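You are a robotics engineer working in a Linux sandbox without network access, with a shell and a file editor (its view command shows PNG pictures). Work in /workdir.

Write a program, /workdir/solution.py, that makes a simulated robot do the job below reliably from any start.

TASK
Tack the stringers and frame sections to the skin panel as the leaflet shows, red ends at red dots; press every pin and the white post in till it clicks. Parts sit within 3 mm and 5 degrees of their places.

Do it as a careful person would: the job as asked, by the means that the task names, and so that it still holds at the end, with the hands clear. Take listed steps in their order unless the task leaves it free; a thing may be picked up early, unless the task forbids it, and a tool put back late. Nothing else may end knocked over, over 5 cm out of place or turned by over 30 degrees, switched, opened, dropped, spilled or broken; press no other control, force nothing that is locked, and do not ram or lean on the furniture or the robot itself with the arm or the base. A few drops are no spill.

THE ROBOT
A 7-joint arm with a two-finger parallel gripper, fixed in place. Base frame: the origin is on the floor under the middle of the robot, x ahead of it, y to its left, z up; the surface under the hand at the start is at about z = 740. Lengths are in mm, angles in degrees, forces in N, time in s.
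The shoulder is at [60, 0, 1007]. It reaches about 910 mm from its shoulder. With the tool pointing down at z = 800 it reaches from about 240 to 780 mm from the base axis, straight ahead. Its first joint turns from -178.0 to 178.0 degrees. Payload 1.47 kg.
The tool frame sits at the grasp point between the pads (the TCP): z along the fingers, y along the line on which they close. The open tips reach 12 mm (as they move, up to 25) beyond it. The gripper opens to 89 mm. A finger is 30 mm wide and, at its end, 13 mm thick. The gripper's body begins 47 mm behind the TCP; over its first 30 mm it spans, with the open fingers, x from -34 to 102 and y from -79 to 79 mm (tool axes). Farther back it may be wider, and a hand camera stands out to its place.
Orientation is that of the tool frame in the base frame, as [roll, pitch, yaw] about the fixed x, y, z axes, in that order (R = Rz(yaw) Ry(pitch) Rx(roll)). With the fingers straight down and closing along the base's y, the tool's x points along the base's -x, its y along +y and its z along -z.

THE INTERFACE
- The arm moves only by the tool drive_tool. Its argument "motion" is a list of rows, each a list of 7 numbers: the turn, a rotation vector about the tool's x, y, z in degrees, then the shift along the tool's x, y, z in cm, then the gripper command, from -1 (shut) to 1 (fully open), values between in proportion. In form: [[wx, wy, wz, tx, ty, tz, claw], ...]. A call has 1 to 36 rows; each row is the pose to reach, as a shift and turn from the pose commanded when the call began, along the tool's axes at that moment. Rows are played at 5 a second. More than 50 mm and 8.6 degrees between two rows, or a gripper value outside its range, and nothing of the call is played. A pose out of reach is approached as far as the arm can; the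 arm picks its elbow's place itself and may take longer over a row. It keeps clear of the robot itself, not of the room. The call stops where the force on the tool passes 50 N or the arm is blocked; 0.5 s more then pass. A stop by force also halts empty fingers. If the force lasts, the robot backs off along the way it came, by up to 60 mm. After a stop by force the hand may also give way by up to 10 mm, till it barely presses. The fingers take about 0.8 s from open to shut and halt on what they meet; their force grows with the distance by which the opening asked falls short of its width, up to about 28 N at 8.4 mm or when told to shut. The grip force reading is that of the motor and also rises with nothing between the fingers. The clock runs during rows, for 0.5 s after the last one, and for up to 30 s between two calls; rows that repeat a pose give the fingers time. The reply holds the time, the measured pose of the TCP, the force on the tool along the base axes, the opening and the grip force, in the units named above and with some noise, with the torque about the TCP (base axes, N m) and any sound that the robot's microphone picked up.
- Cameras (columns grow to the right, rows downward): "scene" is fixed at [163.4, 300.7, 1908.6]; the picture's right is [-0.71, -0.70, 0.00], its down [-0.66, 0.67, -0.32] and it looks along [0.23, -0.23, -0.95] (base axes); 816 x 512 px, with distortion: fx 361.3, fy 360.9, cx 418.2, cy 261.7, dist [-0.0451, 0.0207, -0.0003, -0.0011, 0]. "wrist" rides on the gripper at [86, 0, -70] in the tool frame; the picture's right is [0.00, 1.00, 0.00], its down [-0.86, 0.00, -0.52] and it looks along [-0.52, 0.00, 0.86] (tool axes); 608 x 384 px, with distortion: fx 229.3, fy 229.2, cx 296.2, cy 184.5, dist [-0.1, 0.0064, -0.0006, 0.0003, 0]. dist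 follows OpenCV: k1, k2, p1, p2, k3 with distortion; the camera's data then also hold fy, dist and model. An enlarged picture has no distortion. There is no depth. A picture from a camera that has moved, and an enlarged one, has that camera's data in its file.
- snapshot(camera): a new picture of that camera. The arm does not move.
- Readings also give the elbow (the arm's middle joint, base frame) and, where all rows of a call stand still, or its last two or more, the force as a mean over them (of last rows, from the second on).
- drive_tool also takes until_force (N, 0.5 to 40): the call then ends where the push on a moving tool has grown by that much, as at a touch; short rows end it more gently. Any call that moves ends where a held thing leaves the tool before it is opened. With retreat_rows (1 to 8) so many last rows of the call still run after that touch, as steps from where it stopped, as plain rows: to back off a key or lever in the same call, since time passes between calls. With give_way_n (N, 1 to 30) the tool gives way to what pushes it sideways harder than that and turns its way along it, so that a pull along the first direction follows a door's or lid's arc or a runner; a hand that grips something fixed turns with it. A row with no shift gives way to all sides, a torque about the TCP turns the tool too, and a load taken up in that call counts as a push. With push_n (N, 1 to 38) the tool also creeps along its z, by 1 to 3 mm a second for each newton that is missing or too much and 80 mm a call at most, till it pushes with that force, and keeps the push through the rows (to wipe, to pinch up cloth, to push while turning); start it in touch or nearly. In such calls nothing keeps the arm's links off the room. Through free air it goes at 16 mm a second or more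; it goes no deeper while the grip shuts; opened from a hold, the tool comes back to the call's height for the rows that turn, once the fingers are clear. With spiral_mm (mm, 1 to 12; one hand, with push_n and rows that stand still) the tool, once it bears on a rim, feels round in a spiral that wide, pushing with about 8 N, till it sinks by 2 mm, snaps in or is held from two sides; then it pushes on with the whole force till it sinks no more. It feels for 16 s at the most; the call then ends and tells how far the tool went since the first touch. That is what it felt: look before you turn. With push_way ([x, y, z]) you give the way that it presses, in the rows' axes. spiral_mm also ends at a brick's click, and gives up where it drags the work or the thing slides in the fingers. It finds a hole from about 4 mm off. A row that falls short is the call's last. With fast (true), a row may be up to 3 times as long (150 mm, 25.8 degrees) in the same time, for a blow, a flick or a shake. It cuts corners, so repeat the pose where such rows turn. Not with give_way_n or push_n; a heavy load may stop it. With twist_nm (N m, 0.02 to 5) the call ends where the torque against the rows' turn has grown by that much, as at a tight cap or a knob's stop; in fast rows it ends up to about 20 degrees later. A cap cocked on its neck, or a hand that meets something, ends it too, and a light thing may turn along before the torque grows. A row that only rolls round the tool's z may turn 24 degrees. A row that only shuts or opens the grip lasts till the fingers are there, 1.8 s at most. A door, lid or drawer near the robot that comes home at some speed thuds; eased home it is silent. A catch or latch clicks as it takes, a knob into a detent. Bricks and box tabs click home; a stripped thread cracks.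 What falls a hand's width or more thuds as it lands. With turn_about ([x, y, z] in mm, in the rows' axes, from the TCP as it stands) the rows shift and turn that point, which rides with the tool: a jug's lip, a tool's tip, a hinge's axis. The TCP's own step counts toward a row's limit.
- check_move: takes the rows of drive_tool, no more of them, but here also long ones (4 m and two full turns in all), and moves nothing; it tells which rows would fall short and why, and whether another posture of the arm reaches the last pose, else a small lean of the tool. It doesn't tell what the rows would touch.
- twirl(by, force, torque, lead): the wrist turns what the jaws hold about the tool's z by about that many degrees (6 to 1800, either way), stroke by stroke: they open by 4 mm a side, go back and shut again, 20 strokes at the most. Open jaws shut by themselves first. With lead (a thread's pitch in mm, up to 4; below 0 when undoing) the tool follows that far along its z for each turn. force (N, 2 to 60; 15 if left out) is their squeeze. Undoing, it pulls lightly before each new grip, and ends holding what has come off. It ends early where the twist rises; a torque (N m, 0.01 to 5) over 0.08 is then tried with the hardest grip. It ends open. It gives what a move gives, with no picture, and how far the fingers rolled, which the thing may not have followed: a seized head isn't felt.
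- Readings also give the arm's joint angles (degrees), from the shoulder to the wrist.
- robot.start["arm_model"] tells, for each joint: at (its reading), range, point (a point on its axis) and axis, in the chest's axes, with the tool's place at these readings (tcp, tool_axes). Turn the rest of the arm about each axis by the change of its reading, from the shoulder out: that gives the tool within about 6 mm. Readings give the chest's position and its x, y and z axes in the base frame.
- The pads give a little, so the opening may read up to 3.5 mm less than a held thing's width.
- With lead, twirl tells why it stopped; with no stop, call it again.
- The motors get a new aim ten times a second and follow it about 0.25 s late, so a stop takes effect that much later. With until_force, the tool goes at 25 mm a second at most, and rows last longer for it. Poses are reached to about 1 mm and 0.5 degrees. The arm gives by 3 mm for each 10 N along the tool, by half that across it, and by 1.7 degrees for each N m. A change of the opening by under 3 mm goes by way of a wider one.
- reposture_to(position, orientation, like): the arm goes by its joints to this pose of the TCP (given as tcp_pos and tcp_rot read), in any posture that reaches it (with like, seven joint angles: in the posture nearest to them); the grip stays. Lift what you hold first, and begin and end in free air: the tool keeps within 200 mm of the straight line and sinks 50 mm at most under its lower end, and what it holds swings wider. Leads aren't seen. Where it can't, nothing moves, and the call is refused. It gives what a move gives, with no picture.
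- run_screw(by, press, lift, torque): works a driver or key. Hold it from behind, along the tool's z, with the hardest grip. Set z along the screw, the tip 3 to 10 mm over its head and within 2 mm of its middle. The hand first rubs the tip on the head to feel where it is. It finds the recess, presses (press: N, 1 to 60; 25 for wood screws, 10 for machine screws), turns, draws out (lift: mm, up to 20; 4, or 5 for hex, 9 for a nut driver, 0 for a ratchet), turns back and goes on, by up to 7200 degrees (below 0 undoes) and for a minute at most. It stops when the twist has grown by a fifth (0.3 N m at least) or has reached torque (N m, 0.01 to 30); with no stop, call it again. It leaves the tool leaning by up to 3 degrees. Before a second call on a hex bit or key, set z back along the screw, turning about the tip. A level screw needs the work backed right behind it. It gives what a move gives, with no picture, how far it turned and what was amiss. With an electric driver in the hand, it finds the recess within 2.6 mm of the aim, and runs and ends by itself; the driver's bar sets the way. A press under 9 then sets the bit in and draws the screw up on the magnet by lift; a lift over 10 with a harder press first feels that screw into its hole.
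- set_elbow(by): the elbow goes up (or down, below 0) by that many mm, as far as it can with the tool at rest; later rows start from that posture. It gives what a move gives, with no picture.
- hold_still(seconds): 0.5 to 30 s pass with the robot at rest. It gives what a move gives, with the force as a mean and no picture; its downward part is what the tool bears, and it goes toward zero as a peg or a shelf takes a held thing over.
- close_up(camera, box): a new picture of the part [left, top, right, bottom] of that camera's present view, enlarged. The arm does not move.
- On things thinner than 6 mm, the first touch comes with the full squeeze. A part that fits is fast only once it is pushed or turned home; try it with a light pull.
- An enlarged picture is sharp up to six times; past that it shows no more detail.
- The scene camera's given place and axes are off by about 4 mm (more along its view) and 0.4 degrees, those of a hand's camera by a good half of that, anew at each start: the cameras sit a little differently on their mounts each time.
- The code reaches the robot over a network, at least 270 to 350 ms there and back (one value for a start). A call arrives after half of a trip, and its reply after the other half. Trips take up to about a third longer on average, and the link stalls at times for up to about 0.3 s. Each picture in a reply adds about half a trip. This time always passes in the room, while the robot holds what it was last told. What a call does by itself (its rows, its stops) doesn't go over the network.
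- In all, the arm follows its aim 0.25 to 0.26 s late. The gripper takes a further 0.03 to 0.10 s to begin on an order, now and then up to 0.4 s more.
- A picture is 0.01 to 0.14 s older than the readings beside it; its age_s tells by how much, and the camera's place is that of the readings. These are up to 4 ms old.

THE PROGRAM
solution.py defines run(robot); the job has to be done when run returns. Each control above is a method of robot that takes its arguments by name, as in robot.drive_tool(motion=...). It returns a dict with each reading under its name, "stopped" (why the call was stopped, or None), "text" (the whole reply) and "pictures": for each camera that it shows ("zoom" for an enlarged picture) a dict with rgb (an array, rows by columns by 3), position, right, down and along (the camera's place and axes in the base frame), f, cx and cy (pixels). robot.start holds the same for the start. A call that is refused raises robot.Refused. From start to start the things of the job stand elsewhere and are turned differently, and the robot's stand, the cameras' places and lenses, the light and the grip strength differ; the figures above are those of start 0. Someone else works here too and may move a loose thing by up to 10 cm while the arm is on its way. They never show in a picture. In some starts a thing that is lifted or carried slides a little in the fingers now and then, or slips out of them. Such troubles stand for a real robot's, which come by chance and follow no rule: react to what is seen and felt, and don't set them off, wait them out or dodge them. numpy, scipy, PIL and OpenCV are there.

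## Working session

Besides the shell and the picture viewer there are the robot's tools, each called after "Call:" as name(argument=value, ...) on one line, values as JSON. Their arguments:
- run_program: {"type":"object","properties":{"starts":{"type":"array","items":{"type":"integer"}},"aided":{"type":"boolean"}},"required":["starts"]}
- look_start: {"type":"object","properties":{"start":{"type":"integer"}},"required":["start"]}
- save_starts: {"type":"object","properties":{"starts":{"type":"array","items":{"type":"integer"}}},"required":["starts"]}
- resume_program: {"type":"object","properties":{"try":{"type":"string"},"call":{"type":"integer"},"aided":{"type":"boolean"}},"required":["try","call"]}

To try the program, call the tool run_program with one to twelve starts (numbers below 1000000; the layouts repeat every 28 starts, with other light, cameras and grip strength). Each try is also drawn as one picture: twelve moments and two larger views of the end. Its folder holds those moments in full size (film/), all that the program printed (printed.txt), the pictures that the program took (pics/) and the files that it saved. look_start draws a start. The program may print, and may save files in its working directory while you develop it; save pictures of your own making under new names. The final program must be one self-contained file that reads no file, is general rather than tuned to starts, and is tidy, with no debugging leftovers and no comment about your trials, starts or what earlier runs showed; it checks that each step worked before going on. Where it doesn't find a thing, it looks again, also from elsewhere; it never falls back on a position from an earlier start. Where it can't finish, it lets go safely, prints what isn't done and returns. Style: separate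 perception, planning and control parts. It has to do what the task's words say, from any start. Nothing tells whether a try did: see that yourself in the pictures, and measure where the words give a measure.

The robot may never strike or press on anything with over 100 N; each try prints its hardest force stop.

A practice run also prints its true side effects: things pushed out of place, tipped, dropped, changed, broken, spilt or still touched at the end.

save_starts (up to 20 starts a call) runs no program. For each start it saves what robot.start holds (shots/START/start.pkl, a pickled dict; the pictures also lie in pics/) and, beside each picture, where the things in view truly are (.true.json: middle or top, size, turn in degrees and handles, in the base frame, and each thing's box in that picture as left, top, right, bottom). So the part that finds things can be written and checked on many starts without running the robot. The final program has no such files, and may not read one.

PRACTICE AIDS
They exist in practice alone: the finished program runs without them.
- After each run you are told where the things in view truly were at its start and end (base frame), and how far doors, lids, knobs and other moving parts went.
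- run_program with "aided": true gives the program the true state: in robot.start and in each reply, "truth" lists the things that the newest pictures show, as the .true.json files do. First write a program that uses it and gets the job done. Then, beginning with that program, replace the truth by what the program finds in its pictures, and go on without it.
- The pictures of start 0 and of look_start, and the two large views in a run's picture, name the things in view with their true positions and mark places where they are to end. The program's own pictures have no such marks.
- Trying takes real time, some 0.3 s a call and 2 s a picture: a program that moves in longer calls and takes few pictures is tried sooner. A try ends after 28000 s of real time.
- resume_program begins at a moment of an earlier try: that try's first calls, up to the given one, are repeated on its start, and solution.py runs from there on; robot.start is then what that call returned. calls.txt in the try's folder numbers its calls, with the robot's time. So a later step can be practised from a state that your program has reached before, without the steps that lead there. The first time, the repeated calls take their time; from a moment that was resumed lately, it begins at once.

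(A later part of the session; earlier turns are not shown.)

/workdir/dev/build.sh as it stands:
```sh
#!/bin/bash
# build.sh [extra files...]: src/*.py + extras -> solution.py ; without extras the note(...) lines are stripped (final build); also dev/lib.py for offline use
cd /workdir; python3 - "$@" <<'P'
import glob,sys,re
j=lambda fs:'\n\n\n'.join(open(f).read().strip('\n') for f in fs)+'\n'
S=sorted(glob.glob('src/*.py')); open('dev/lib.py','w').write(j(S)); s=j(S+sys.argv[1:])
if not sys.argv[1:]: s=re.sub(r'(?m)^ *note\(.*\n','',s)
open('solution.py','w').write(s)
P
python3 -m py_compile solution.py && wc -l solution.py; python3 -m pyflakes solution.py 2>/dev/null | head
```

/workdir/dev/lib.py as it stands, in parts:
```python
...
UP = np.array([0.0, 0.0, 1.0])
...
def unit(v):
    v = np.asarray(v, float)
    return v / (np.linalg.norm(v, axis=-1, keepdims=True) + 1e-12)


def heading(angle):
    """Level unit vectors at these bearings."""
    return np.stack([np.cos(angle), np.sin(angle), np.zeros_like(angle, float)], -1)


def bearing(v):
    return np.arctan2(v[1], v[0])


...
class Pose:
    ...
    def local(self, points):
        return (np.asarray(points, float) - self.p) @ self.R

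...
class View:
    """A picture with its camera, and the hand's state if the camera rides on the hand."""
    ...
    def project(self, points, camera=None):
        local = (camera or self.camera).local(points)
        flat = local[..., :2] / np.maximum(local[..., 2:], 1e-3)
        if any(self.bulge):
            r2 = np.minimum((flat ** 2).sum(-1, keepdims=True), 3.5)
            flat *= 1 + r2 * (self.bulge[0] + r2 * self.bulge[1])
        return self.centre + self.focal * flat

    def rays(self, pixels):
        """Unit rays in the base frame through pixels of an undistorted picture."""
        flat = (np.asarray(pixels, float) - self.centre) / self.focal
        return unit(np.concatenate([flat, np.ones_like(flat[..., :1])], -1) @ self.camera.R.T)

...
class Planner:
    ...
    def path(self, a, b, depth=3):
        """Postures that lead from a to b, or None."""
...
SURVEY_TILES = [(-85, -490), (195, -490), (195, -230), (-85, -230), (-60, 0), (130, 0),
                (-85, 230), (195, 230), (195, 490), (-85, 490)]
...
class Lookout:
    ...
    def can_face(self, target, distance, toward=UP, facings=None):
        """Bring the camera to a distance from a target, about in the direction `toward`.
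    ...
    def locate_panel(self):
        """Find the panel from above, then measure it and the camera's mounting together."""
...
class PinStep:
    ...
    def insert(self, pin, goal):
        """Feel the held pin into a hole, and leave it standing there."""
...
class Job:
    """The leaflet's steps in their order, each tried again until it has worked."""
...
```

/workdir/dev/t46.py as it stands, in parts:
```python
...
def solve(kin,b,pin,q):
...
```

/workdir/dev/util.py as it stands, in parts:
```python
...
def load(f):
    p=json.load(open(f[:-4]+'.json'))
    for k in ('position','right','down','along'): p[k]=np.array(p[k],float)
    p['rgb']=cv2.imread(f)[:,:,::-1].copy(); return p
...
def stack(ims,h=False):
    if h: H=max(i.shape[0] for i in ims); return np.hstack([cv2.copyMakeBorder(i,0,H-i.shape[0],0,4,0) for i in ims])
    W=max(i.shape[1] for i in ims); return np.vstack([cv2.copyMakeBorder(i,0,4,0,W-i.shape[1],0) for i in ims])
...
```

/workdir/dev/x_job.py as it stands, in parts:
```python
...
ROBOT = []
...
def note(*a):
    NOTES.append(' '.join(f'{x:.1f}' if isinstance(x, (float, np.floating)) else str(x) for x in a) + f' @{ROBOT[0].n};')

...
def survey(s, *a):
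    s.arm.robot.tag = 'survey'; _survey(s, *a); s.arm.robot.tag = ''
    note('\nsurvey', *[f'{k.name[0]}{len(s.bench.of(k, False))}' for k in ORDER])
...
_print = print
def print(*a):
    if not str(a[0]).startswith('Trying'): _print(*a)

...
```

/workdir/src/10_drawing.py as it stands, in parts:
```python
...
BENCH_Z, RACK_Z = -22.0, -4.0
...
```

```bash
cd /workdir; cp -r src dev/src_057; cp solution.py dev/sol_057.py; ls runs/057_start20 runs/057_start20/film; tail -32 runs/057_start20/calls.txt | cut -c1-330; python3 -c "
import cv2; print(cv2.imread('runs/057_start20/film.png').shape)"
```

```text
runs/057_start20:
calls.txt
film
film.png
pics
printed.txt
solution.py

runs/057_start20/film:
00_0s.png
01_42s.png
02_93s.png
03_134s.png
04_217s.png
05_304s.png
06_474s.png
07_656s.png
08_812s.png
09_952s.png
10_1174s.png
11_1321s.png
745 1269.4 s reposture_to
746 1272.3 s reposture_to
747 1273.7 s hold_still
748 1275.0 s hold_still
749 1275.5 s close_up
750 1278.3 s drive_tool
751 1280.8 s drive_tool
752 1282.2 s hold_still
753 1282.5 s close_up
754 1285.2 s drive_tool
755 1287.0 s drive_tool
756 1288.8 s drive_tool
757 1290.8 s reposture_to
758 1292.1 s hold_still
759 1294.7 s drive_tool
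760 1298.3 s drive_tool
761 1299.6 s hold_still
762 1301.2 s drive_tool
763 1303.5 s reposture_to
764 1304.8 s hold_still
765 1305.2 s close_up
766 1307.8 s reposture_to
767 1309.1 s hold_still
768 1309.5 s close_up
769 1311.4 s reposture_to
770 1312.8 s hold_still
771 1313.2 s close_up
772 1316.7 s reposture_to
773 1318.0 s hold_still
774 1318.4 s close_up
775 1320.2 s reposture_to
776 1321.3 s drive_tool
(1000, 1280, 3)
```

View /workdir/runs/057_start20/film.png

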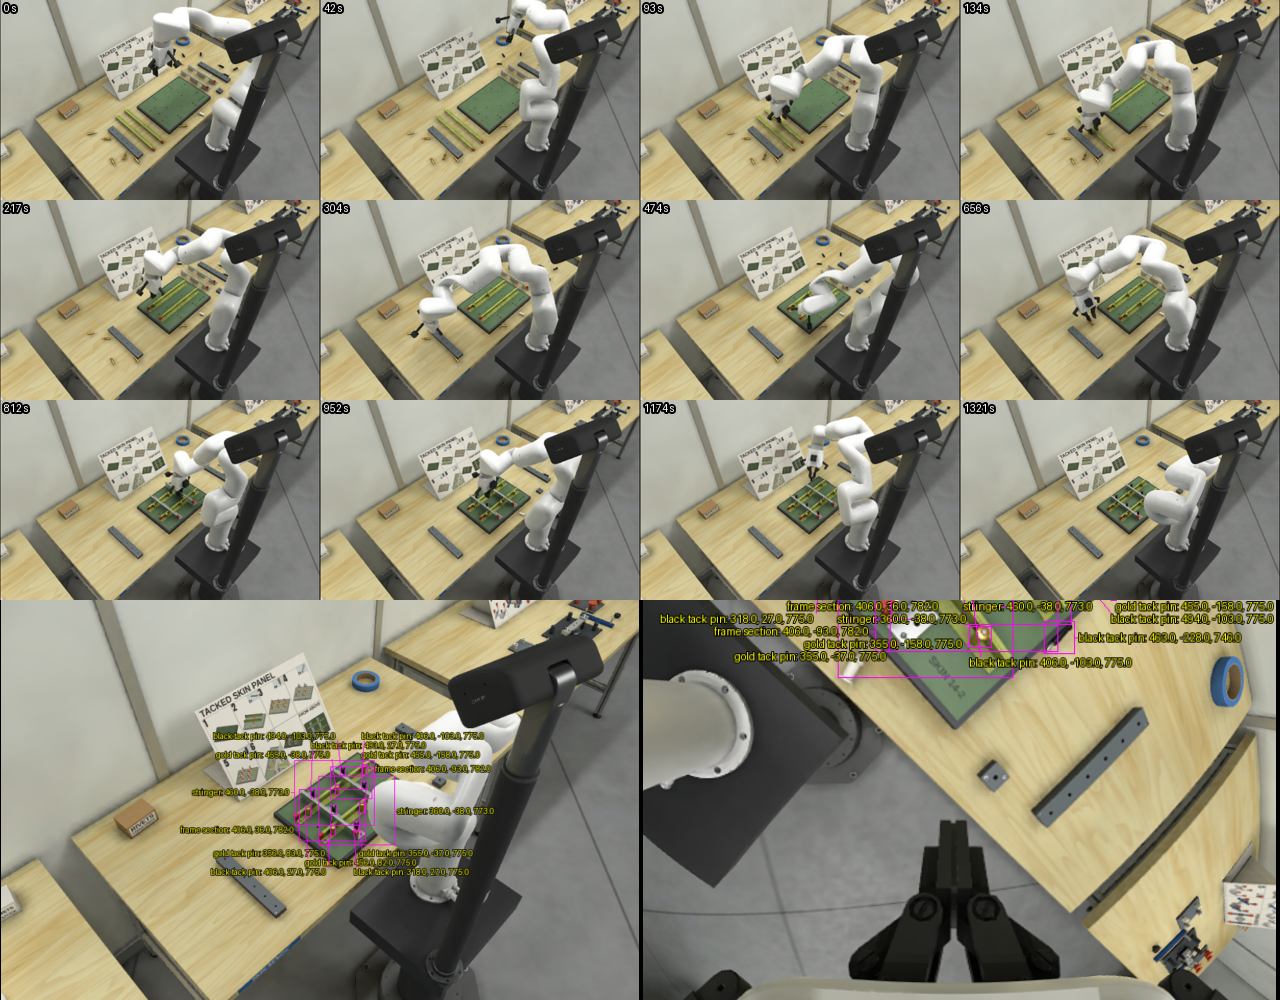

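```bash
cd /workdir; sed -n 60,176p src/40_kinematics.py; python3 - <<'P'
import json,glob,collections,numpy as np,re
C=collections.Counter(); S=collections.Counter()
for f in sorted(glob.glob('runs/*/log.json')):
    L=json.load(open(f))
    for r in L.get('refused',[]): C[re.sub(r'[-\d.]+','#',r['why'])[:150]]+=1
    for c in L.get('calls',[]):
        if c.get('stopped') and 'push' not in c['stopped'][:60]: S[(c['k'],re.sub(r'[-\d.]+','#',c['stopped'])[:110])]+=1
for k,v in C.most_common(): print(v,k)
for k,v in S.most_common(): print(v,k)
P
```

```text
        return elbow, wrist, hand[:, :, 1], wrist + hand @ self.hand, tool

    def tool(self, q):
        *_, p, R = self.links(q[None])
        return Pose(p[0], R[0])

    def postures(self, pose):
        """Joint angles that reach a pose: a closed-form solution for each last-joint angle."""
        q7 = np.arange(-171, 172, 1.5) * DEG
        hand = pose.R @ self.mount.T @ rot_z(-q7)
        span = pose.p - hand @ self.hand - self.shoulder
        a, b = np.linalg.norm(self.upper), np.linalg.norm(self.fore)
        bend = ((span ** 2).sum(1) - a * a - b * b) / (2 * a * b)
        q7, hand, span, bend = (x[abs(bend) < 1] for x in (q7, hand, span, bend))
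        q4 = np.arctan2(*self.upper[::2]) - np.arctan2(*self.fore[::2]) + np.arccos(bend)
        folded = self.upper + rot_y(q4) @ self.fore
        splay = q4 - np.arctan2(folded[:, 0], folded[:, 2])
        line = unit(span)
        side = np.cross(line, hand[:, :, 1])
        swivel = (-np.cos(splay) * (line * hand[:, :, 1]).sum(1)
                  / (np.sin(splay) * np.linalg.norm(side, axis=1) + 1e-12))
        q7, hand, q4, splay, line, side, swivel = (
            x[abs(swivel) <= 1] for x in (q7, hand, q4, splay, line, unit(side), swivel))
        found = []
        for sign in (1, -1):
            hinge = (swivel[:, None] * side
                     + sign * np.sqrt(1 - swivel ** 2)[:, None] * np.cross(line, side))
            along = np.cos(splay)[:, None] * line + np.sin(splay)[:, None] * np.cross(hinge, line)
            fore = np.stack([np.cross(hinge, along), hinge, along], -1)
            upper, wrist = fore @ rot_y(-q4), fore.transpose(0, 2, 1) @ hand
            q1 = np.arctan2(upper[:, 1, 2], upper[:, 0, 2])
            q2 = np.arccos(np.clip(upper[:, 2, 2], -1, 1))
            q3 = np.arctan2(upper[:, 2, 1], -upper[:, 2, 0])
            q5 = np.arctan2(-wrist[:, 0, 1], wrist[:, 1, 1])
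            q6 = np.arctan2(-wrist[:, 2, 0], wrist[:, 2, 2])
            found += [np.c_[q1, q2, q3, q4, q5, q6, q7],
                      np.c_[wrap(q1 + np.pi), -q2, wrap(q3 + np.pi), q4, q5, q6, q7]]
        q = np.vstack(found)
        within = ((q > self.low + 4 * DEG) & (q < self.high - 4 * DEG)).all(1)
        return q[within & (abs(q[:, 2]) < 100 * DEG)]

    def strain(self, q):
        """How awkward each posture is: elbow swung out, joints near their ends, arm taut."""
        def over(value, limit):
            return np.maximum(0, value - limit * DEG)
        size = abs(q)
        return (0.5 * size[:, 2] + 2 * over(size[:, 2], 50) + 0.15 * size[:, 4]
                + 1.5 * over(size[:, 4], 110) + 4 * over(size[:, 6], 150)
                + 2 * over(size[:, 0], 100) + 2 * over(-q[:, 1], 25) + 2 * over(q[:, 1], 90)
                + 2.5 * over(-q[:, 3], -50) + 4 * over(q[:, 3], 155)
                + 1.5 * over(-q[:, 5], -20) + 3 * over(q[:, 5], 125))

    def spheres(self, q):
        """Middles (postures x spheres x 3) and radii of spheres that cover the links."""
        elbow, wrist, axis, tcp, R = self.links(q)
        middles = ([(self.shoulder + elbow) / 2]
                   + [elbow + (wrist - elbow) * t for t in (0, 0.25, 0.5, 0.75)]
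                   + [wrist + axis * s for s in (-45, 45)]
                   + [tcp - R[:, :, 2] * s for s in (250, 215, 180)])
        return np.stack(middles, 1), np.array([75, 75, 75, 75, 75, 56, 56, 50, 48, 48.0])

    def folded_on_itself(self, q):
        """Whether the hand comes near the arm's own links."""
        elbow, wrist, _, tcp, R = self.links(q)
        marks = np.array([(0, 0, 10), (0, 45, -70), (0, -45, -70), (75, 0, -90), (0, 0, -160)])
        hand = tcp[:, None] + marks @ R.transpose(0, 2, 1)
        foot = np.broadcast_to(self.shoulder - 270 * UP, elbow.shape)
        top = np.broadcast_to(self.shoulder, elbow.shape)
        near = q[:, 3] > 168 * DEG
        for a, b, room in ((foot, top, 125), (top, elbow, 125),
                           (elbow, elbow + 0.8 * (wrist - elbow), 105)):
            line, offset = (b - a)[:, None], hand - a[:, None]
            t = np.clip((offset * line).sum(2) / (line * line).sum(2), 0, 1)
            near |= np.linalg.norm(offset - t[..., None] * line, axis=2).min(1) < room
        return near

    def doubtful(self, q):
        """Whether the elbow is near its stand's mast, or the robot has refused such a posture."""
        elbow = self.links(q)[0]
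        doubtful = np.hypot(elbow[:, 0] + 100, abs(elbow[:, 1]) - 260) < 170
        for posture in self.refused:
            doubtful |= abs(q - posture)[:, :6].max(1) < 8 * DEG
        return doubtful


class Obstacles:
    """A set of solids above the bench top, for distance queries."""

    def __init__(self, solids, floor):
        self.floor = floor
        self.middle = np.array([s.pose.p for s in solids])
        self.axes = np.array([s.pose.R for s in solids])
        self.half = np.array([s.half for s in solids])
        self.round = np.array([s.round for s in solids])

    def _distances(self, points, which):
        d = abs((points[None] - self.middle[which, None]) @ self.axes[which])
        rods = self.round[which]
        d[rods, :, 1] = np.hypot(d[rods, :, 1], d[rods, :, 2])
        d[rods, :, 2] = -1e3
        d -= self.half[which, None]
        return np.linalg.norm(np.maximum(d, 0), axis=2) + np.minimum(d.max(2), 0)

    def distance(self, points, beyond=30.0, floor=True):
        """Distance of each point from the nearest solid, capped at `beyond`."""
        flat = points.reshape(-1, 3)
        middle = (flat.min(0) + flat.max(0)) / 2
        size = np.linalg.norm(flat - middle, axis=1).max()
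        every = np.arange(len(self.half))
        near = every[self._distances(middle[None], every)[:, 0] < size + beyond]
        d = np.minimum(flat[:, 2] - self.floor if floor else np.full(len(flat), beyond), beyond)
        if len(near):
            d = np.minimum(d, self._distances(flat, near).min(0))
        return d.reshape(points.shape[:-1])


59 it found no way there; nothing moved
1986 ('drive_tool', 'stopped in row #: the force on the tool changed by as much as was asked; the commanded pose now lies on the ro')
36 ('drive_tool', 'stopped in row #: the held thing left the tool; the commanded pose is now the measured one')
33 ('reposture_to', 'the held thing left the tool; the commanded pose is now the measured one')
28 ('drive_tool', 'stopped in row #: it sank and bears again, or is held from two sides; the commanded pose is now the measured o')
1 ('drive_tool', 'stopped in row #: the force on the tool passed its limit at # N (the readings are from after the stop); the co')
```

```bash
cd /workdir; cat > dev/ends.py <<'E'
# ends.py RUN : crop of the panel in the last film frame of each start -> pics/a.png
import sys,glob,cv2,numpy as np
ims=[]
for d in sorted(glob.glob(f'/workdir/runs/{sys.argv[1]}_*')):
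    im=cv2.imread(d+'/film.png')[600:,640:]
    im=cv2.resize(im,(480,300),interpolation=cv2.INTER_AREA); cv2.putText(im,d.split('start')[1],(3,290),0,.8,(0,0,255),2); ims.append(im)
while len(ims)%3: ims.append(ims[0]*0)
cv2.imwrite('/workdir/pics/a.png',np.vstack([np.hstack(ims[i:i+3]) for i in range(0,len(ims),3)]))
E
python3 dev/ends.py 057; python3 -c "
import cv2; print(cv2.imread('runs/057_start20/film/11_1321s.png').shape)"
```

```text
(400, 640, 3)
```

View /workdir/pics/a.png

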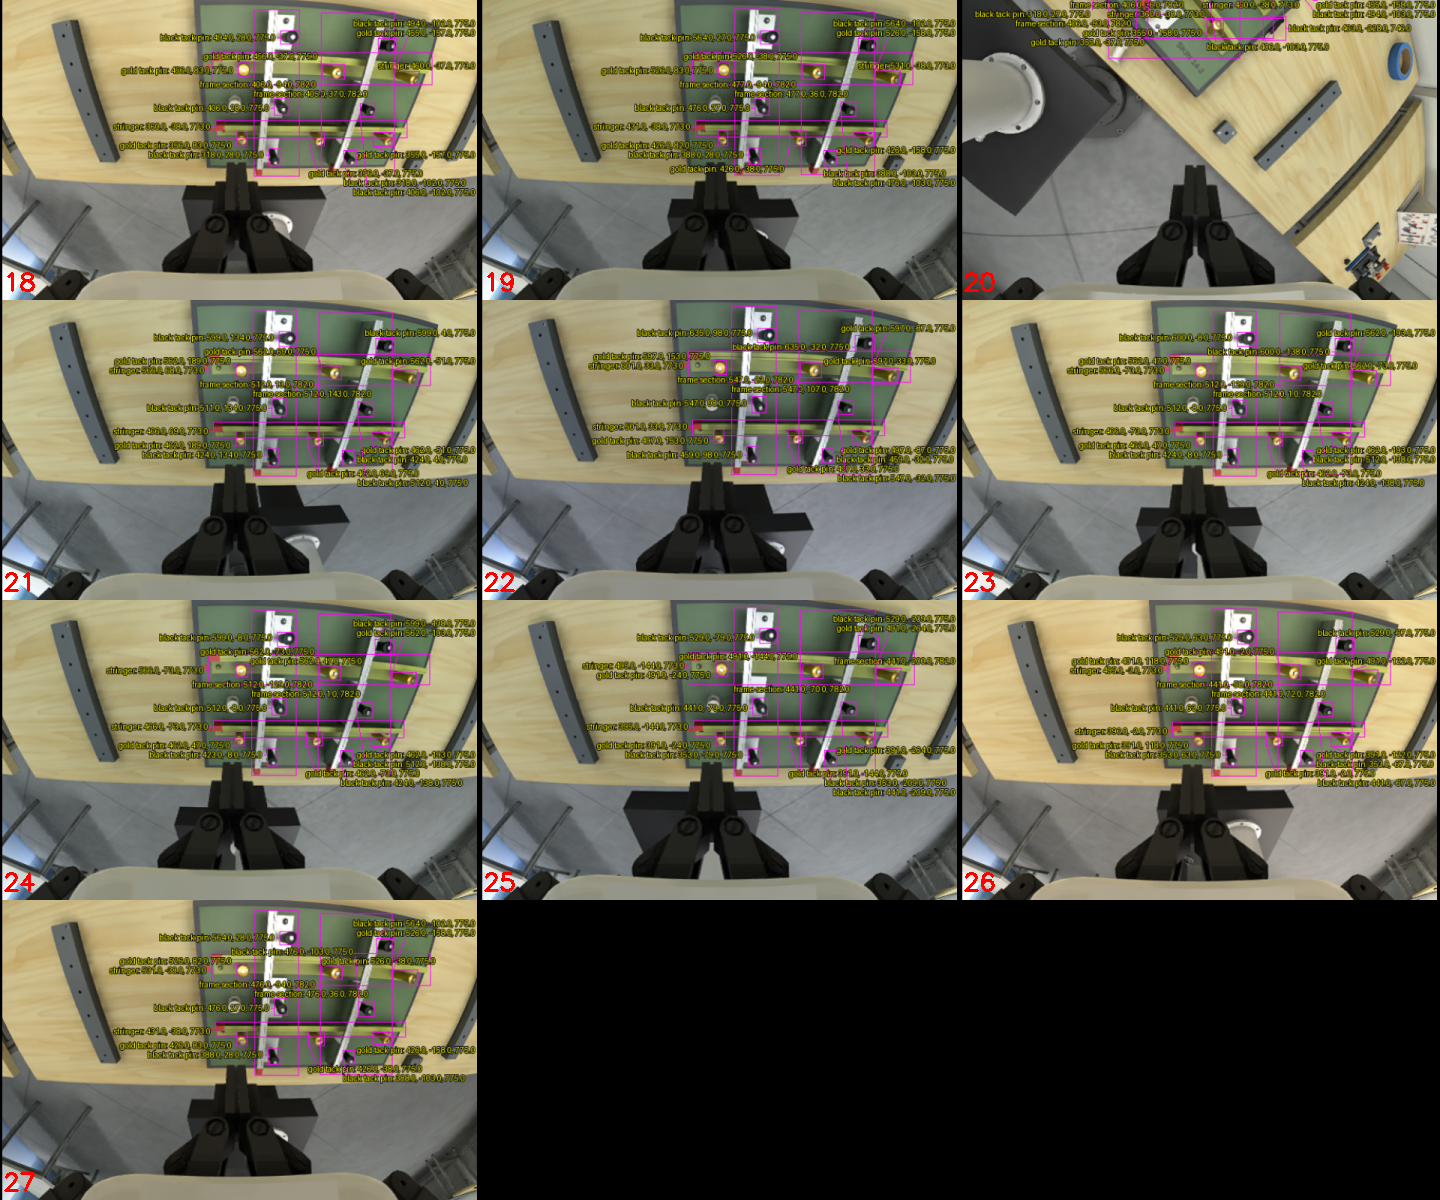

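```bash
cd /workdir; cat > dev/x_fold.py <<'E'
def work(s):
    s.lookout.locate_panel(); s.lookout.survey()
    L = s.lookout; panel = s.bench.panel; rng = np.random.default_rng(int(abs(panel.p[1]) * 1e4)); out = []
    def go(*a):
        q0 = s.arm.joints
        try: ok = L.can_face(*a)
        except Trouble as t:
            ok = True; _print('BLOCK', ROBOT[0].n, np.degrees(s.arm.joints), str(t)[20:70])
        if not ok: note('\nno face', *a[0])
    for k in range(1, 5):
        toward = panel.R @ unit(UP + 0.35 * heading(2.1 * k))
        for x, y in SURVEY_TILES:
            go(panel([x, y, BENCH_Z]), 370, toward, bearing(panel.axis) + np.radians([0, 15, -15, 40, -40]))
    for k in range(110):
        p = panel([rng.uniform(-195, -40), rng.uniform(-400, 400), BENCH_Z + 6])
        if k % 3 == 0: go(p, 380)
        else: go(p, 200, unit(UP + 0.6 * heading(rng.uniform(0, 6.3))))
Job.work = work
E
dev/build.sh dev/x_log.py dev/x_job.py dev/x_fold.py
```

```text
3191 solution.py
```

Call:
run_program(starts=[20,18,25,6], aided=true)

```text
start 20: the program ran to its end; ended at 575 s after 237 calls; force stops 0; side effects: none; picture: runs/058_start20/film.png
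truly, at the start (base frame, mm): stringer middle [416.0, 202.0, 751.0], turned 0.0 degrees; frame section middle [440.0, -274.0, 760.0], turned -90.0 degrees; stringer middle [416.0, 267.0, 751.0], turned 0.0 degrees; frame section middle [440.0, -346.0, 760.0], turned -90.0 degrees; gold tack pin middle [258.0, 54.0, 746.0], turned -41.0 degrees; gold tack pin middle [272.0, 375.0, 746.0], turned -106.0 degrees; gold tack pin middle [495.0, 407.0, 746.0], turned -47.0 degrees; gold tack pin middle [578.0, 438.0, 746.0], turned 146.0 degrees; gold tack pin middle [355.0, 467.0, 746.0], turned 77.0 degrees; gold tack pin middle [343.0, 400.0, 746.0], turned 32.0 degrees; black tack pin middle [321.0, -545.0, 746.0], turned -16.0 degrees; black tack pin middle [410.0, -507.0, 746.0], turned -89.0 degrees; black tack pin middle [622.0, -329.0, 746.0], turned 133.0 degrees; black tack pin middle [676.0, -417.0, 746.0], turned -116.0 degrees; black tack pin middle [334.0, -456.0, 746.0], turned -87.0 degrees; black tack pin middle [581.0, -503.0, 746.0], turned 41.0 degrees
truly, at the end (base frame, mm): stringer middle [416.0, 202.0, 751.0], turned 0.0 degrees; frame section middle [440.0, -274.0, 760.0], turned -90.0 degrees; stringer middle [416.0, 267.0, 751.0], turned 0.0 degrees; frame section middle [440.0, -346.0, 760.0], turned -90.0 degrees; gold tack pin middle [258.0, 54.0, 746.0], turned -41.0 degrees; gold tack pin middle [272.0, 375.0, 746.0], turned -106.0 degrees; gold tack pin middle [495.0, 407.0, 746.0], turned -47.0 degrees; gold tack pin middle [578.0, 438.0, 746.0], turned 146.0 degrees; gold tack pin middle [355.0, 467.0, 746.0], turned 77.0 degrees; gold tack pin middle [343.0, 400.0, 746.0], turned 32.0 degrees; black tack pin middle [321.0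, -545.0, 746.0], turned -16.0 degrees; black tack pin middle [410.0, -507.0, 746.0], turned -89.0 degrees; black tack pin middle [622.0, -329.0, 746.0], turned 133.0 degrees; black tack pin middle [334.0, -456.0, 746.0], turned -87.0 degrees; white cable post middle [237.0, -85.0, 749.0], turned -75.0 degrees
Not done: 2 x stringer, 6 x gold pin, 2 x frame section, 6 x black pin, 1 x white post
troubles 0
wall 394 cpu 9 refused 0

start 18: the program ran to its end; ended at 559 s after 247 calls; force stops 0; side effects: none; picture: runs/058_start18/film.png
truly, at the start (base frame, mm): stringer middle [416.0, 202.0, 751.0], turned 0.0 degrees; frame section middle [441.0, -273.0, 760.0], turned -90.0 degrees; stringer middle [416.0, 267.0, 751.0], turned 0.0 degrees; frame section middle [441.0, -345.0, 760.0], turned -90.0 degrees; gold tack pin middle [494.0, 435.0, 746.0], turned -31.0 degrees; gold tack pin middle [238.0, 112.0, 746.0], turned 97.0 degrees; gold tack pin middle [593.0, 151.0, 746.0], turned 4.0 degrees; gold tack pin middle [324.0, 420.0, 746.0], turned 48.0 degrees; gold tack pin middle [235.0, 305.0, 746.0], turned -21.0 degrees; gold tack pin middle [675.0, 272.0, 746.0], turned 38.0 degrees; black tack pin middle [260.0, -251.0, 746.0], turned 39.0 degrees; black tack pin middle [631.0, -495.0, 746.0], turned -18.0 degrees; black tack pin middle [618.0, -332.0, 746.0], turned -145.0 degrees; black tack pin middle [261.0, -449.0, 746.0], turned -128.0 degrees; black tack pin middle [600.0, -234.0, 746.0], turned 136.0 degrees; black tack pin middle [315.0, -315.0, 746.0], turned 107.0 degrees
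truly, at the end (base frame, mm): stringer middle [416.0, 202.0, 751.0], turned 0.0 degrees; frame section middle [441.0, -273.0, 760.0], turned -90.0 degrees; stringer middle [416.0, 267.0, 751.0], turned 0.0 degrees; frame section middle [441.0, -345.0, 760.0], turned -90.0 degrees; gold tack pin middle [494.0, 435.0, 746.0], turned -31.0 degrees; gold tack pin middle [238.0, 112.0, 746.0], turned 97.0 degrees; gold tack pin middle [593.0, 151.0, 746.0], turned 4.0 degrees; gold tack pin middle [324.0, 420.0, 746.0], turned 48.0 degrees; gold tack pin middle [235.0, 305.0, 746.0], turned -21.0 degrees; gold tack pin middle [675.0, 272.0, 746.0], turned 38.0 degrees; black tack pin middle [260.0, -251.0, 746.0], turned 39.0 degrees; black tack pin middle [631.0, -495.0, 746.0], turned -18.0 degrees; black tack pin middle [618.0, -332.0, 746.0], turned -145.0 degrees; black tack pin middle [261.0, -449.0, 746.0], turned -128.0 degrees; black tack pin middle [600.0, -234.0, 746.0], turned 136.0 degrees; black tack pin middle [315.0, -315.0, 746.0], turned 107.0 degrees
BLOCK 88 [-75.6 -46.   21.3 138.9  -7.  100.3 -48. ] the arm was blocked; the commanded pose is now the
BLOCK 90 [-74.7 -45.9  21.4 139.   -7.4  99.9 -46.6] the arm was blocked; the commanded pose is now the
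BLOCK 92 [-74.3 -45.7  21.4 139.   -7.5  99.8 -46.1] the arm was blocked (forearm on the robot's body);
BLOCK 93 [-73.5 -45.7  21.9 139.   -7.1  99.3 -45.7] the arm was blocked (forearm on the robot's body);
BLOCK 94 [-73.4 -45.6  21.8 139.   -7.1  99.3 -45.7] the arm was blocked (forearm on the robot's body);
BLOCK 96 [-71.4 -45.2  22.  138.8  -6.8  99.5 -44. ] the arm was blocked (forearm on the robot's body);
Not done: 2 x stringer, 6 x gold pin, 2 x frame section, 6 x black pin, 1 x white post
troubles 0
wall 394 cpu 10 refused 6

start 25: the program ran to its end; ended at 581 s after 249 calls; force stops 0; side effects: none; picture: runs/058_start25/film.png
truly, at the start (base frame, mm): stringer middle [451.0, 96.0, 751.0], turned 0.0 degrees; frame section middle [476.0, -380.0, 760.0], turned -90.0 degrees; stringer middle [451.0, 161.0, 751.0], turned 0.0 degrees; frame section middle [476.0, -452.0, 760.0], turned -90.0 degrees; gold tack pin middle [500.0, 375.0, 746.0], turned 95.0 degrees; gold tack pin middle [367.0, 284.0, 746.0], turned -157.0 degrees; gold tack pin middle [717.0, 253.0, 746.0], turned 20.0 degrees; gold tack pin middle [276.0, 200.0, 746.0], turned -165.0 degrees; gold tack pin middle [659.0, 327.0, 746.0], turned -178.0 degrees; gold tack pin middle [287.0, 298.0, 746.0], turned -99.0 degrees; black tack pin middle [313.0, -350.0, 746.0], turned 24.0 degrees; black tack pin middle [321.0, -489.0, 746.0], turned 100.0 degrees; black tack pin middle [274.0, -368.0, 746.0], turned -76.0 degrees; black tack pin middle [566.0, -587.0, 746.0], turned -96.0 degrees; black tack pin middle [459.0, -675.0, 746.0], turned 25.0 degrees; black tack pin middle [292.0, -616.0, 746.0], turned 173.0 degrees
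truly, at the end (base frame, mm): stringer middle [451.0, 96.0, 751.0], turned 0.0 degrees; frame section middle [476.0, -380.0, 760.0], turned -90.0 degrees; stringer middle [451.0, 161.0, 751.0], turned 0.0 degrees; frame section middle [476.0, -452.0, 760.0], turned -90.0 degrees; gold tack pin middle [500.0, 375.0, 746.0], turned 95.0 degrees; gold tack pin middle [367.0, 284.0, 746.0], turned -157.0 degrees; gold tack pin middle [717.0, 253.0, 746.0], turned 20.0 degrees; gold tack pin middle [276.0, 200.0, 746.0], turned -165.0 degrees; gold tack pin middle [659.0, 327.0, 746.0], turned -178.0 degrees; gold tack pin middle [287.0, 298.0, 746.0], turned -99.0 degrees; black tack pin middle [313.0, -350.0, 746.0], turned 24.0 degrees; black tack pin middle [321.0, -489.0, 746.0], turned 100.0 degrees; black tack pin middle [274.0, -368.0, 746.0], turned -76.0 degrees; black tack pin middle [566.0, -587.0, 746.0], turned -96.0 degrees; black tack pin middle [459.0, -675.0, 746.0], turned 25.0 degrees; black tack pin middle [292.0, -616.0, 746.0], turned 173.0 degrees
Not done: 2 x stringer, 6 x gold pin, 2 x frame section, 6 x black pin, 1 x white post
troubles 0
wall 404 cpu 9 refused 3

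start 6: the program ran to its end; ended at 527 s after 223 calls; force stops 0; side effects: none; picture: runs/058_start6/film.png
truly, at the start (base frame, mm): stringer middle [251.0, 487.0, 751.0], turned 45.0 degrees; frame section middle [605.0, 168.0, 760.0], turned -45.0 degrees; stringer middle [205.0, 533.0, 751.0], turned 45.0 degrees; frame section middle [656.0, 117.0, 760.0], turned -45.0 degrees; gold tack pin middle [46.0, 537.0, 746.0], turned 172.0 degrees; gold tack pin middle [195.0, 772.0, 746.0], turned 180.0 degrees; gold tack pin middle [278.0, 749.0, 746.0], turned -143.0 degrees; gold tack pin middle [156.0, 597.0, 768.0], turned -45.0 degrees; gold tack pin middle [15.0, 620.0, 746.0], turned 58.0 degrees; black tack pin middle [427.0, 86.0, 746.0], turned -140.0 degrees; black tack pin middle [913.0, 161.0, 746.0], turned -108.0 degrees; black tack pin middle [657.0, -106.0, 746.0], turned -156.0 degrees; black tack pin middle [324.0, 146.0, 746.0], turned -101.0 degrees; black tack pin middle [728.0, -68.0, 746.0], turned 80.0 degrees; black tack pin middle [710.0, 299.0, 746.0], turned -88.0 degrees; white cable post middle [444.0, 22.0, 749.0], turned 69.0 degrees
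truly, at the end (base frame, mm): stringer middle [251.0, 487.0, 751.0], turned 45.0 degrees; frame section middle [605.0, 168.0, 760.0], turned -45.0 degrees; stringer middle [205.0, 533.0, 751.0], turned 45.0 degrees; frame section middle [656.0, 117.0, 760.0], turned -45.0 degrees; gold tack pin middle [46.0, 537.0, 746.0], turned 172.0 degrees; gold tack pin middle [195.0, 772.0, 746.0], turned 180.0 degrees; gold tack pin middle [278.0, 749.0, 746.0], turned -143.0 degrees; gold tack pin middle [156.0, 597.0, 768.0], turned -45.0 degrees; gold tack pin middle [15.0, 620.0, 746.0], turned 58.0 degrees; gold tack pin middle [190.0, 335.0, 746.0], turned -146.0 degrees; black tack pin middle [427.0, 86.0, 746.0], turned -140.0 degrees; black tack pin middle [913.0, 161.0, 746.0], turned -108.0 degrees; black tack pin middle [657.0, -106.0, 746.0], turned -156.0 degrees; black tack pin middle [324.0, 146.0, 746.0], turned -101.0 degrees; black tack pin middle [728.0, -68.0, 746.0], turned 80.0 degrees; black tack pin middle [710.0, 299.0, 746.0], turned -88.0 degrees
Not done: 2 x stringer, 6 x gold pin, 2 x frame section, 6 x black pin, 1 x white post
troubles 0
wall 366 cpu 9 refused 0
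```

```bash
cd /workdir; python3 - <<'P'
import json,glob,pickle,numpy as np
np.set_printoptions(precision=1,suppress=True,linewidth=150)
L=json.load(open('runs/058_start18/log.json'))
for c in L['calls']:
    if 84<=c['n']<=99: print(c['n'],c['k'][:5],np.array(c['joint angles']),np.array(c['kw'].get('like',[0])),np.array(c['contact_force']),str(c['stopped'])[:50])
for r in L['refused']: print('ref',r['n'],np.array(r['q']),np.array(r['kw']['like']))
for d in sorted(glob.glob('shots/*'),key=lambda d:int(d.split('/')[1]))[:34]:
    s=pickle.load(open(d+'/start.pkl','rb')); p=s['pictures']['scene']
    print(d[6:],np.array(p['position']),np.round(p['along'],2).tolist(),np.array(s['chest position']),np.array(s['joint angles'])[:4])
print(s.keys()); print(s['arm_model'].keys())
P
```

```text
84 repos [-68.3 -23.9  -1.7 149.8  25.5  24.7 -51.6] [-68.1 -24.1  -2.  150.   24.7  24.5 -51. ] [-0.8 -0.4 -0.1] None
85 repos [-43.6   7.8  -2.2 116.6   9.4  24.8 -40.1] [-44.2   8.   -1.4 116.4   8.3  24.7 -39. ] [-0.1 -0.1  0.1] None
86 repos [-26.5 -16.4   0.8 139.1  -0.5  30.4 -42.6] [-25.4 -16.6  -0.1 139.2  -1.3  30.4 -42. ] [-0.4 -0.1  0.8] None
87 repos [ -83.6  -55.7   12.   156.1   30.4   69.4 -126.8] [ -89.3  -57.1   15.8  155.9   34.4   72.  -130.5] [-0.1  0.6  0.2] None
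88 repos [-75.6 -46.   21.3 138.9  -7.  100.3 -48. ] [-26.9 -59.1  17.7 159.    8.8  74.4 -22.2] [0.6 1.1 0.9] the arm was blocked; the commanded pose is now the
90 repos [-74.7 -45.9  21.4 139.   -7.4  99.9 -46.6] [-24.3 -34.2  11.3 140.5 -22.6  79.7  19.5] [ 0.2  0.7 -0.1] the arm was blocked; the commanded pose is now the
92 repos [-74.3 -45.7  21.4 139.   -7.5  99.8 -46.1] [-35.9 -39.   16.3 138.6 -12.2  94.8  -9.1] [-1.4  0.3 -0.5] the arm was blocked (forearm on the robot's body);
93 repos [-73.5 -45.7  21.9 139.   -7.1  99.3 -45.7] [ -8.5 -39.3  21.9 138.8  -4.4  85.2  -6. ] [-0.9 -0.3 -0.8] the arm was blocked (forearm on the robot's body);
94 repos [-73.4 -45.6  21.8 139.   -7.1  99.3 -45.7] [  9.1 -26.5  24.3 128.9  -1.4  86.1  13.5] [ 0.1  0.1 -0.3] the arm was blocked (forearm on the robot's body);
96 repos [-71.4 -45.2  22.  138.8  -6.8  99.5 -44. ] [-23.5 -44.   23.3 138.6  -1.9  99.5  -9.3] [-0.3  0.2 -0.1] the arm was blocked (forearm on the robot's body);
97 repos [  33.5  -23.3   -3.3  127.     6.1   88.6 -150.3] [  33.9  -23.2   -3.5  126.8    5.9   88.7 -150. ] [-1.3 -0.3 -0.1] None
98 repos [ -5.5  -7.3  -2.9 141.6   0.7  68.3 -65.8] [ -5.6  -7.1  -2.8 141.3   0.8  68.5 -66. ] [-0.6 -0.4 -0.4] None
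99 repos [ -16.5   -2.1   12.9  145.3 -100.5   15.6  -17.8] [ -33.6   -2.3   29.8  145.2 -100.    14.9  -18. ] [ 0.6  0.1 -0.1] None
ref 89 [-75.6 -46.   21.3 138.9  -7.  100.3 -48. ] [ 27.  -22.4   1.2 142.1 -38.2  59.2  87. ]
ref 91 [-74.7 -45.9  21.4 139.   -7.4  99.9 -46.6] [  3.  -32.1  11.2 138.1 -17.   89.6  28.5]
ref 95 [-73.4 -45.6  21.8 139.   -7.1  99.3 -45.7] [ 26.5 -42.5  24.8 138.2   3.4  99.7  27. ]
ref 134 [ 61.9  -5.1   1.9 153.3  76.4  -0.5  79.3] [101.4   3.1   4.9 156.6 128.  -44.4  36. ]
ref 136 [ 72.2  -1.4  12.8 155.3 101.7 -22.   58. ] [101.4   3.1   4.9 156.6 128.  -44.4  36. ]
ref 138 [ 77.    0.7  18.4 155.9 115.  -33.1  46.3] [101.4   3.1   4.9 156.6 128.  -44.4  36. ]
0 [ 163.4  300.7 1908.6] [0.23, -0.23, -0.95] [   0.1    0.1 1007.1] [-54.4 -11.7   0.2 113.9]
1 [  61.6   88.5 2232.7] [0.27, -0.03, -0.96] [   0.    -0.  1007.1] [ 30.9  -2.4   0.2 110.2]
2 [ 366.5  232.7 1858.1] [0.17, -0.22, -0.96] [  -0.1   -0.  1006.8] [-36.2   1.4  -3.1 104.4]
3 [-367.2 1346.  1848. ] [0.45, -0.67, -0.58] [   0.1    0.2 1007.1] [ 90.1 -39.5 -58.3 112.6]
4 [ 178.3 -382.8 1883.9] [0.16, 0.27, -0.95] [   0.   -0. 1007.] [-54.8 -20.8   0.2 119.3]
5 [  70.9 -107.3 2204.1] [0.25, 0.17, -0.95] [  -0.     0.1 1007. ] [-101.4  -43.2   61.1  117. ]
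6 [ 272.     8.8 1955.6] [0.09, 0.18, -0.98] [  -0.1   -0.  1007.1] [ 35.7   2.    4.4 108.6]
7 [ 149.8  280.8 1925.5] [0.28, -0.12, -0.95] [  -0.1    0.1 1006.9] [-41.7  -7.1  -0.2 119.4]
8 [ 248.4 -103.5 1916.4] [0.09, 0.03, -1.0] [   0.1   -0.1 1007. ] [ 70.2 -49.8 -39.4 123.1]
9 [ 174.4 -136.  1910.9] [0.19, 0.02, -0.98] [  -0.    0. 1007.] [ 81.7 -48.2 -55.1 129. ]
10 [ -11.9  316.2 1877.8] [0.33, 0.06, -0.94] [   0.2    0.  1007. ] [ 52.2 -20.6 -42.  121.1]
11 [ 177.   234.5 1843.6] [0.27, -0.12, -0.96] [  -0.1    0.2 1007. ] [-40.2 -13.1   4.8 117. ]
12 [ 234.7  214.1 1896.1] [0.25, -0.11, -0.96] [  -0.    -0.  1006.9] [ 73.2 -22.6 -42.2 119.1]
13 [  87.4 -204.9 2205.2] [0.25, 0.18, -0.95] [   0.     0.1 1006.9] [ 71.8 -48.7 -50.3 117.5]
15 [   10.6 -1035.3  1666.3] [0.31, 0.75, -0.59] [   0.1    0.1 1006.9] [  72.2   55.3 -107.7  104.5]
28 [ 197.3  139.8 1956.4] [0.17, -0.11, -0.98] [  -0.2    0.  1007. ] [-48.8  -2.9   0.  111. ]
34 [ 406.6  -49.4 1955.9] [0.01, 0.19, -0.98] [  -0.2   -0.2 1007.1] [102.6 -51.3 -74.6 107.4]
35 [ 241.7 -296.8 1898.6] [0.19, 0.31, -0.93] [  -0.     0.2 1006.8] [ 51.5  -0.1   1.3 109.8]
56 [ 174.8  316.  1906.2] [0.22, -0.24, -0.94] [  -0.   -0. 1007.] [-36.1   1.4  -3.3 105.3]
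112 [ 190.3  241.9 1932.8] [0.19, -0.19, -0.96] [   0.2    0.1 1007. ] [-77.1   2.6  31.9 103.2]
113 [ 224.9  848.6 1424.4] [0.3, -0.71, -0.64] [  -0.     0.1 1007.1] [-39.3 -14.4   7.3 121.5]
114 [ 343.3   63.7 1889.4] [0.21, -0.11, -0.97] [  -0.     0.2 1007.1] [-49.2 -21.5   0.5 127.7]
115 [ 151.9  285.3 1892.4] [0.26, -0.14, -0.96] [   0.     0.1 1007. ] [ 90.5 -39.5 -57.5 124.8]
116 [ -88.3 -260.6 2208.3] [0.27, 0.14, -0.95] [  -0.    -0.  1007.3] [ 92.2 -38.8 -58.5 113.4]
117 [ 238.5  -51.9 1889.8] [0.18, 0.16, -0.97] [  -0.1   -0.1 1006.9] [ 58.2 -25.7   2.7 137.7]
118 [ 696.9 -632.5 1478.9] [-0.2, 0.77, -0.61] [   0.2   -0.  1006.9] [ 79.1   9.    1.1 102.8]
119 [ -45.4  733.3 1606.2] [0.46, -0.5, -0.74] [  -0.1   -0.  1006.9] [ 59.5 -44.3 -44.4 127.1]
120 [ 228.2 -328.5 1891. ] [0.09, 0.17, -0.98] [   0.    -0.1 1007.3] [-45.9 -10.7  -0.1 112.4]
121 [  47.1 -830.  1557.6] [0.38, 0.57, -0.73] [  -0.1    0.  1006.9] [-102.2  -46.7   63.5  121. ]
122 [ 486.1 -393.5 1646.4] [-0.05, 0.58, -0.82] [  -0.    0. 1007.] [ 37.5  -4.6   0.3 107.4]
123 [ 236.2   90.1 1881.6] [0.2, -0.07, -0.98] [  -0.    -0.  1006.9] [-40.3 -13.5   8.1 114.7]
124 [  80.4 -146.  2200.4] [0.3, 0.15, -0.94] [  -0.    -0.1 1007. ] [-99.  -44.2  61.6 118.4]
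125 [ -59.5  164.1 2173.4] [0.38, -0.06, -0.92] [  -0.1   -0.  1007.2] [ 46.8   2.3   0.3 100.4]
126 [  74.3  348.9 1896. ] [0.22, -0.16, -0.96] [   0.1    0.1 1006.9] [-35.7 -12.1  -4.3 109.2]
dict_keys(['stopped', 'text', 'time', 'tcp_pos', 'tcp_rot', 'contact_force', 'ft_torque', 'finger_gap', 'finger_force', 'joint angles', 'elbow', 'chest position', 'chest axes', 'pictures', 'arm_model'])
dict_keys(['at', 'range', 'point', 'axis', 'slides', 'tcp', 'tool_axes'])
```

View /workdir/start0/pics/000_scene.png

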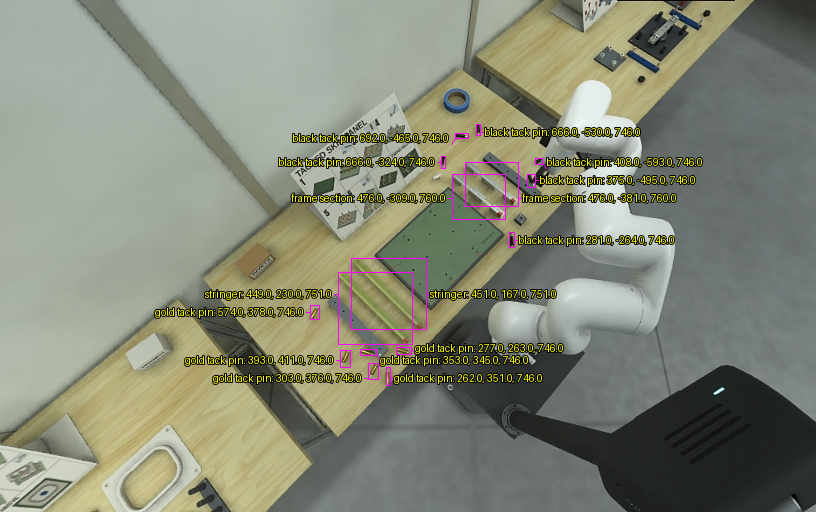

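```bash
cd /workdir; cat > dev/t60.py <<'E'
import sys; sys.path.insert(0,'dev')
from lib import *; from util import *
ims=[]
for n in sys.argv[3:]:
    s=pickle.load(open(f'shots/{n}/start.pkl','rb')); p=s['pictures']['scene']; v=View(p); im=np.ascontiguousarray(p['rgb'][...,::-1]).astype(np.uint8).copy()
    x,y=float(sys.argv[1]),float(sys.argv[2])
    for z in range(700,1700,100):
        P=np.array([x,y,z])+35*heading(np.arange(16)*np.pi/8)
        if (v.camera.local(P)[:,2]>30).all(): cv2.polylines(im,[np.round(v.project(P)*8).astype(np.int32)],True,(0,0,255) if z!=1000 else (0,255,255),1,cv2.LINE_AA,3)
    cv2.putText(im,n,(5,25),0,.8,(0,0,255),2); ims.append(cv2.resize(im,None,fx=.62,fy=.62,interpolation=cv2.INTER_AREA))
cv2.imwrite('pics/a.png',stack([stack(ims[i:i+3],True) for i in range(0,len(ims),3)]))
E
python3 dev/t60.py -100 260 0 1 3 4 15 113 118 121 116
```

```text
(no output)
```

View /workdir/pics/a.png

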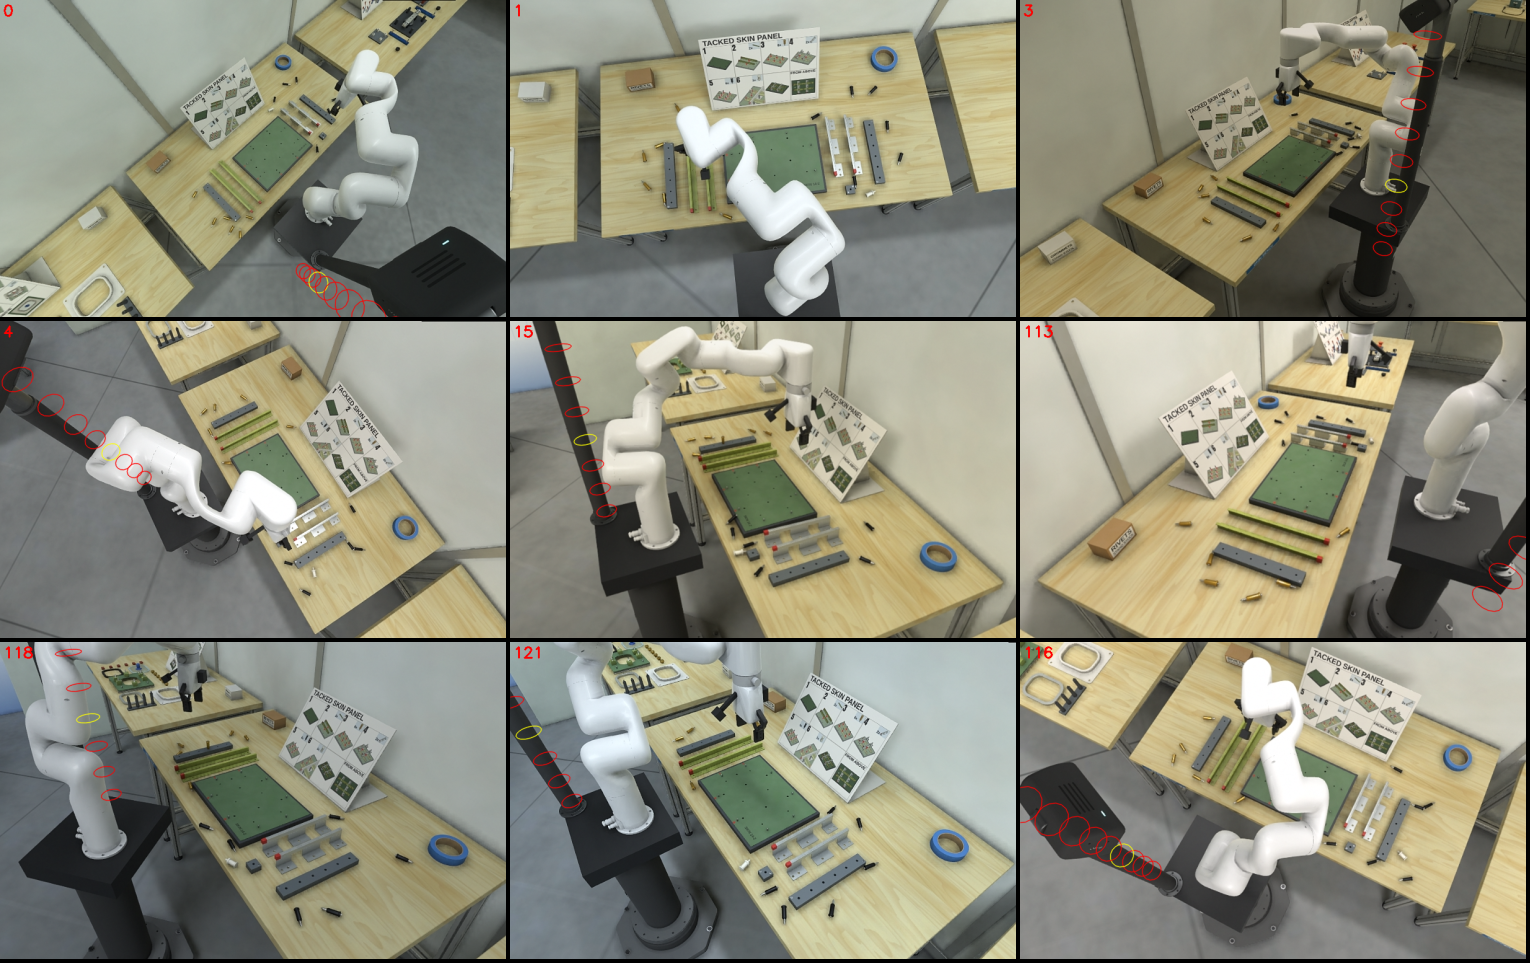

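```bash
cd /workdir; python3 - <<'E'
import sys; sys.path.insert(0,'dev')
from lib import *; from util import *
def tri(obs):
    A=np.zeros((3,3)); b=np.zeros(3); Rr=[]
    for n,px in obs.items():
        v=View(pickle.load(open(f'shots/{n}/start.pkl','rb'))['pictures']['scene']); r=unit(v.rays(np.array(px,float))); M=np.eye(3)-np.outer(r,r); A+=M; b+=M@v.camera.p; Rr.append((M,v.camera.p))
    x=np.linalg.solve(A,b); print(x.round(),[round(np.linalg.norm(M@(x-p))) for M,p in Rr])
tri({0:(513,418),15:(153,316),121:(102,260),116:(245,390),4:(239,273)})
tri({0:(715,420),116:(85,265),3:(650,22)})
E
sed -i 's/range(700,1700,100)/range(740,1700,100)/; s/35\*heading/25*heading/' dev/t60.py; python3 dev/t60.py -130 160 0 3 4 15 119 118 121 116 122
```

```text
[-96. 164. 749.] [10, 4, 17, 15, 4]
[ -55.  142. 1529.] [18, 11, 18]
```

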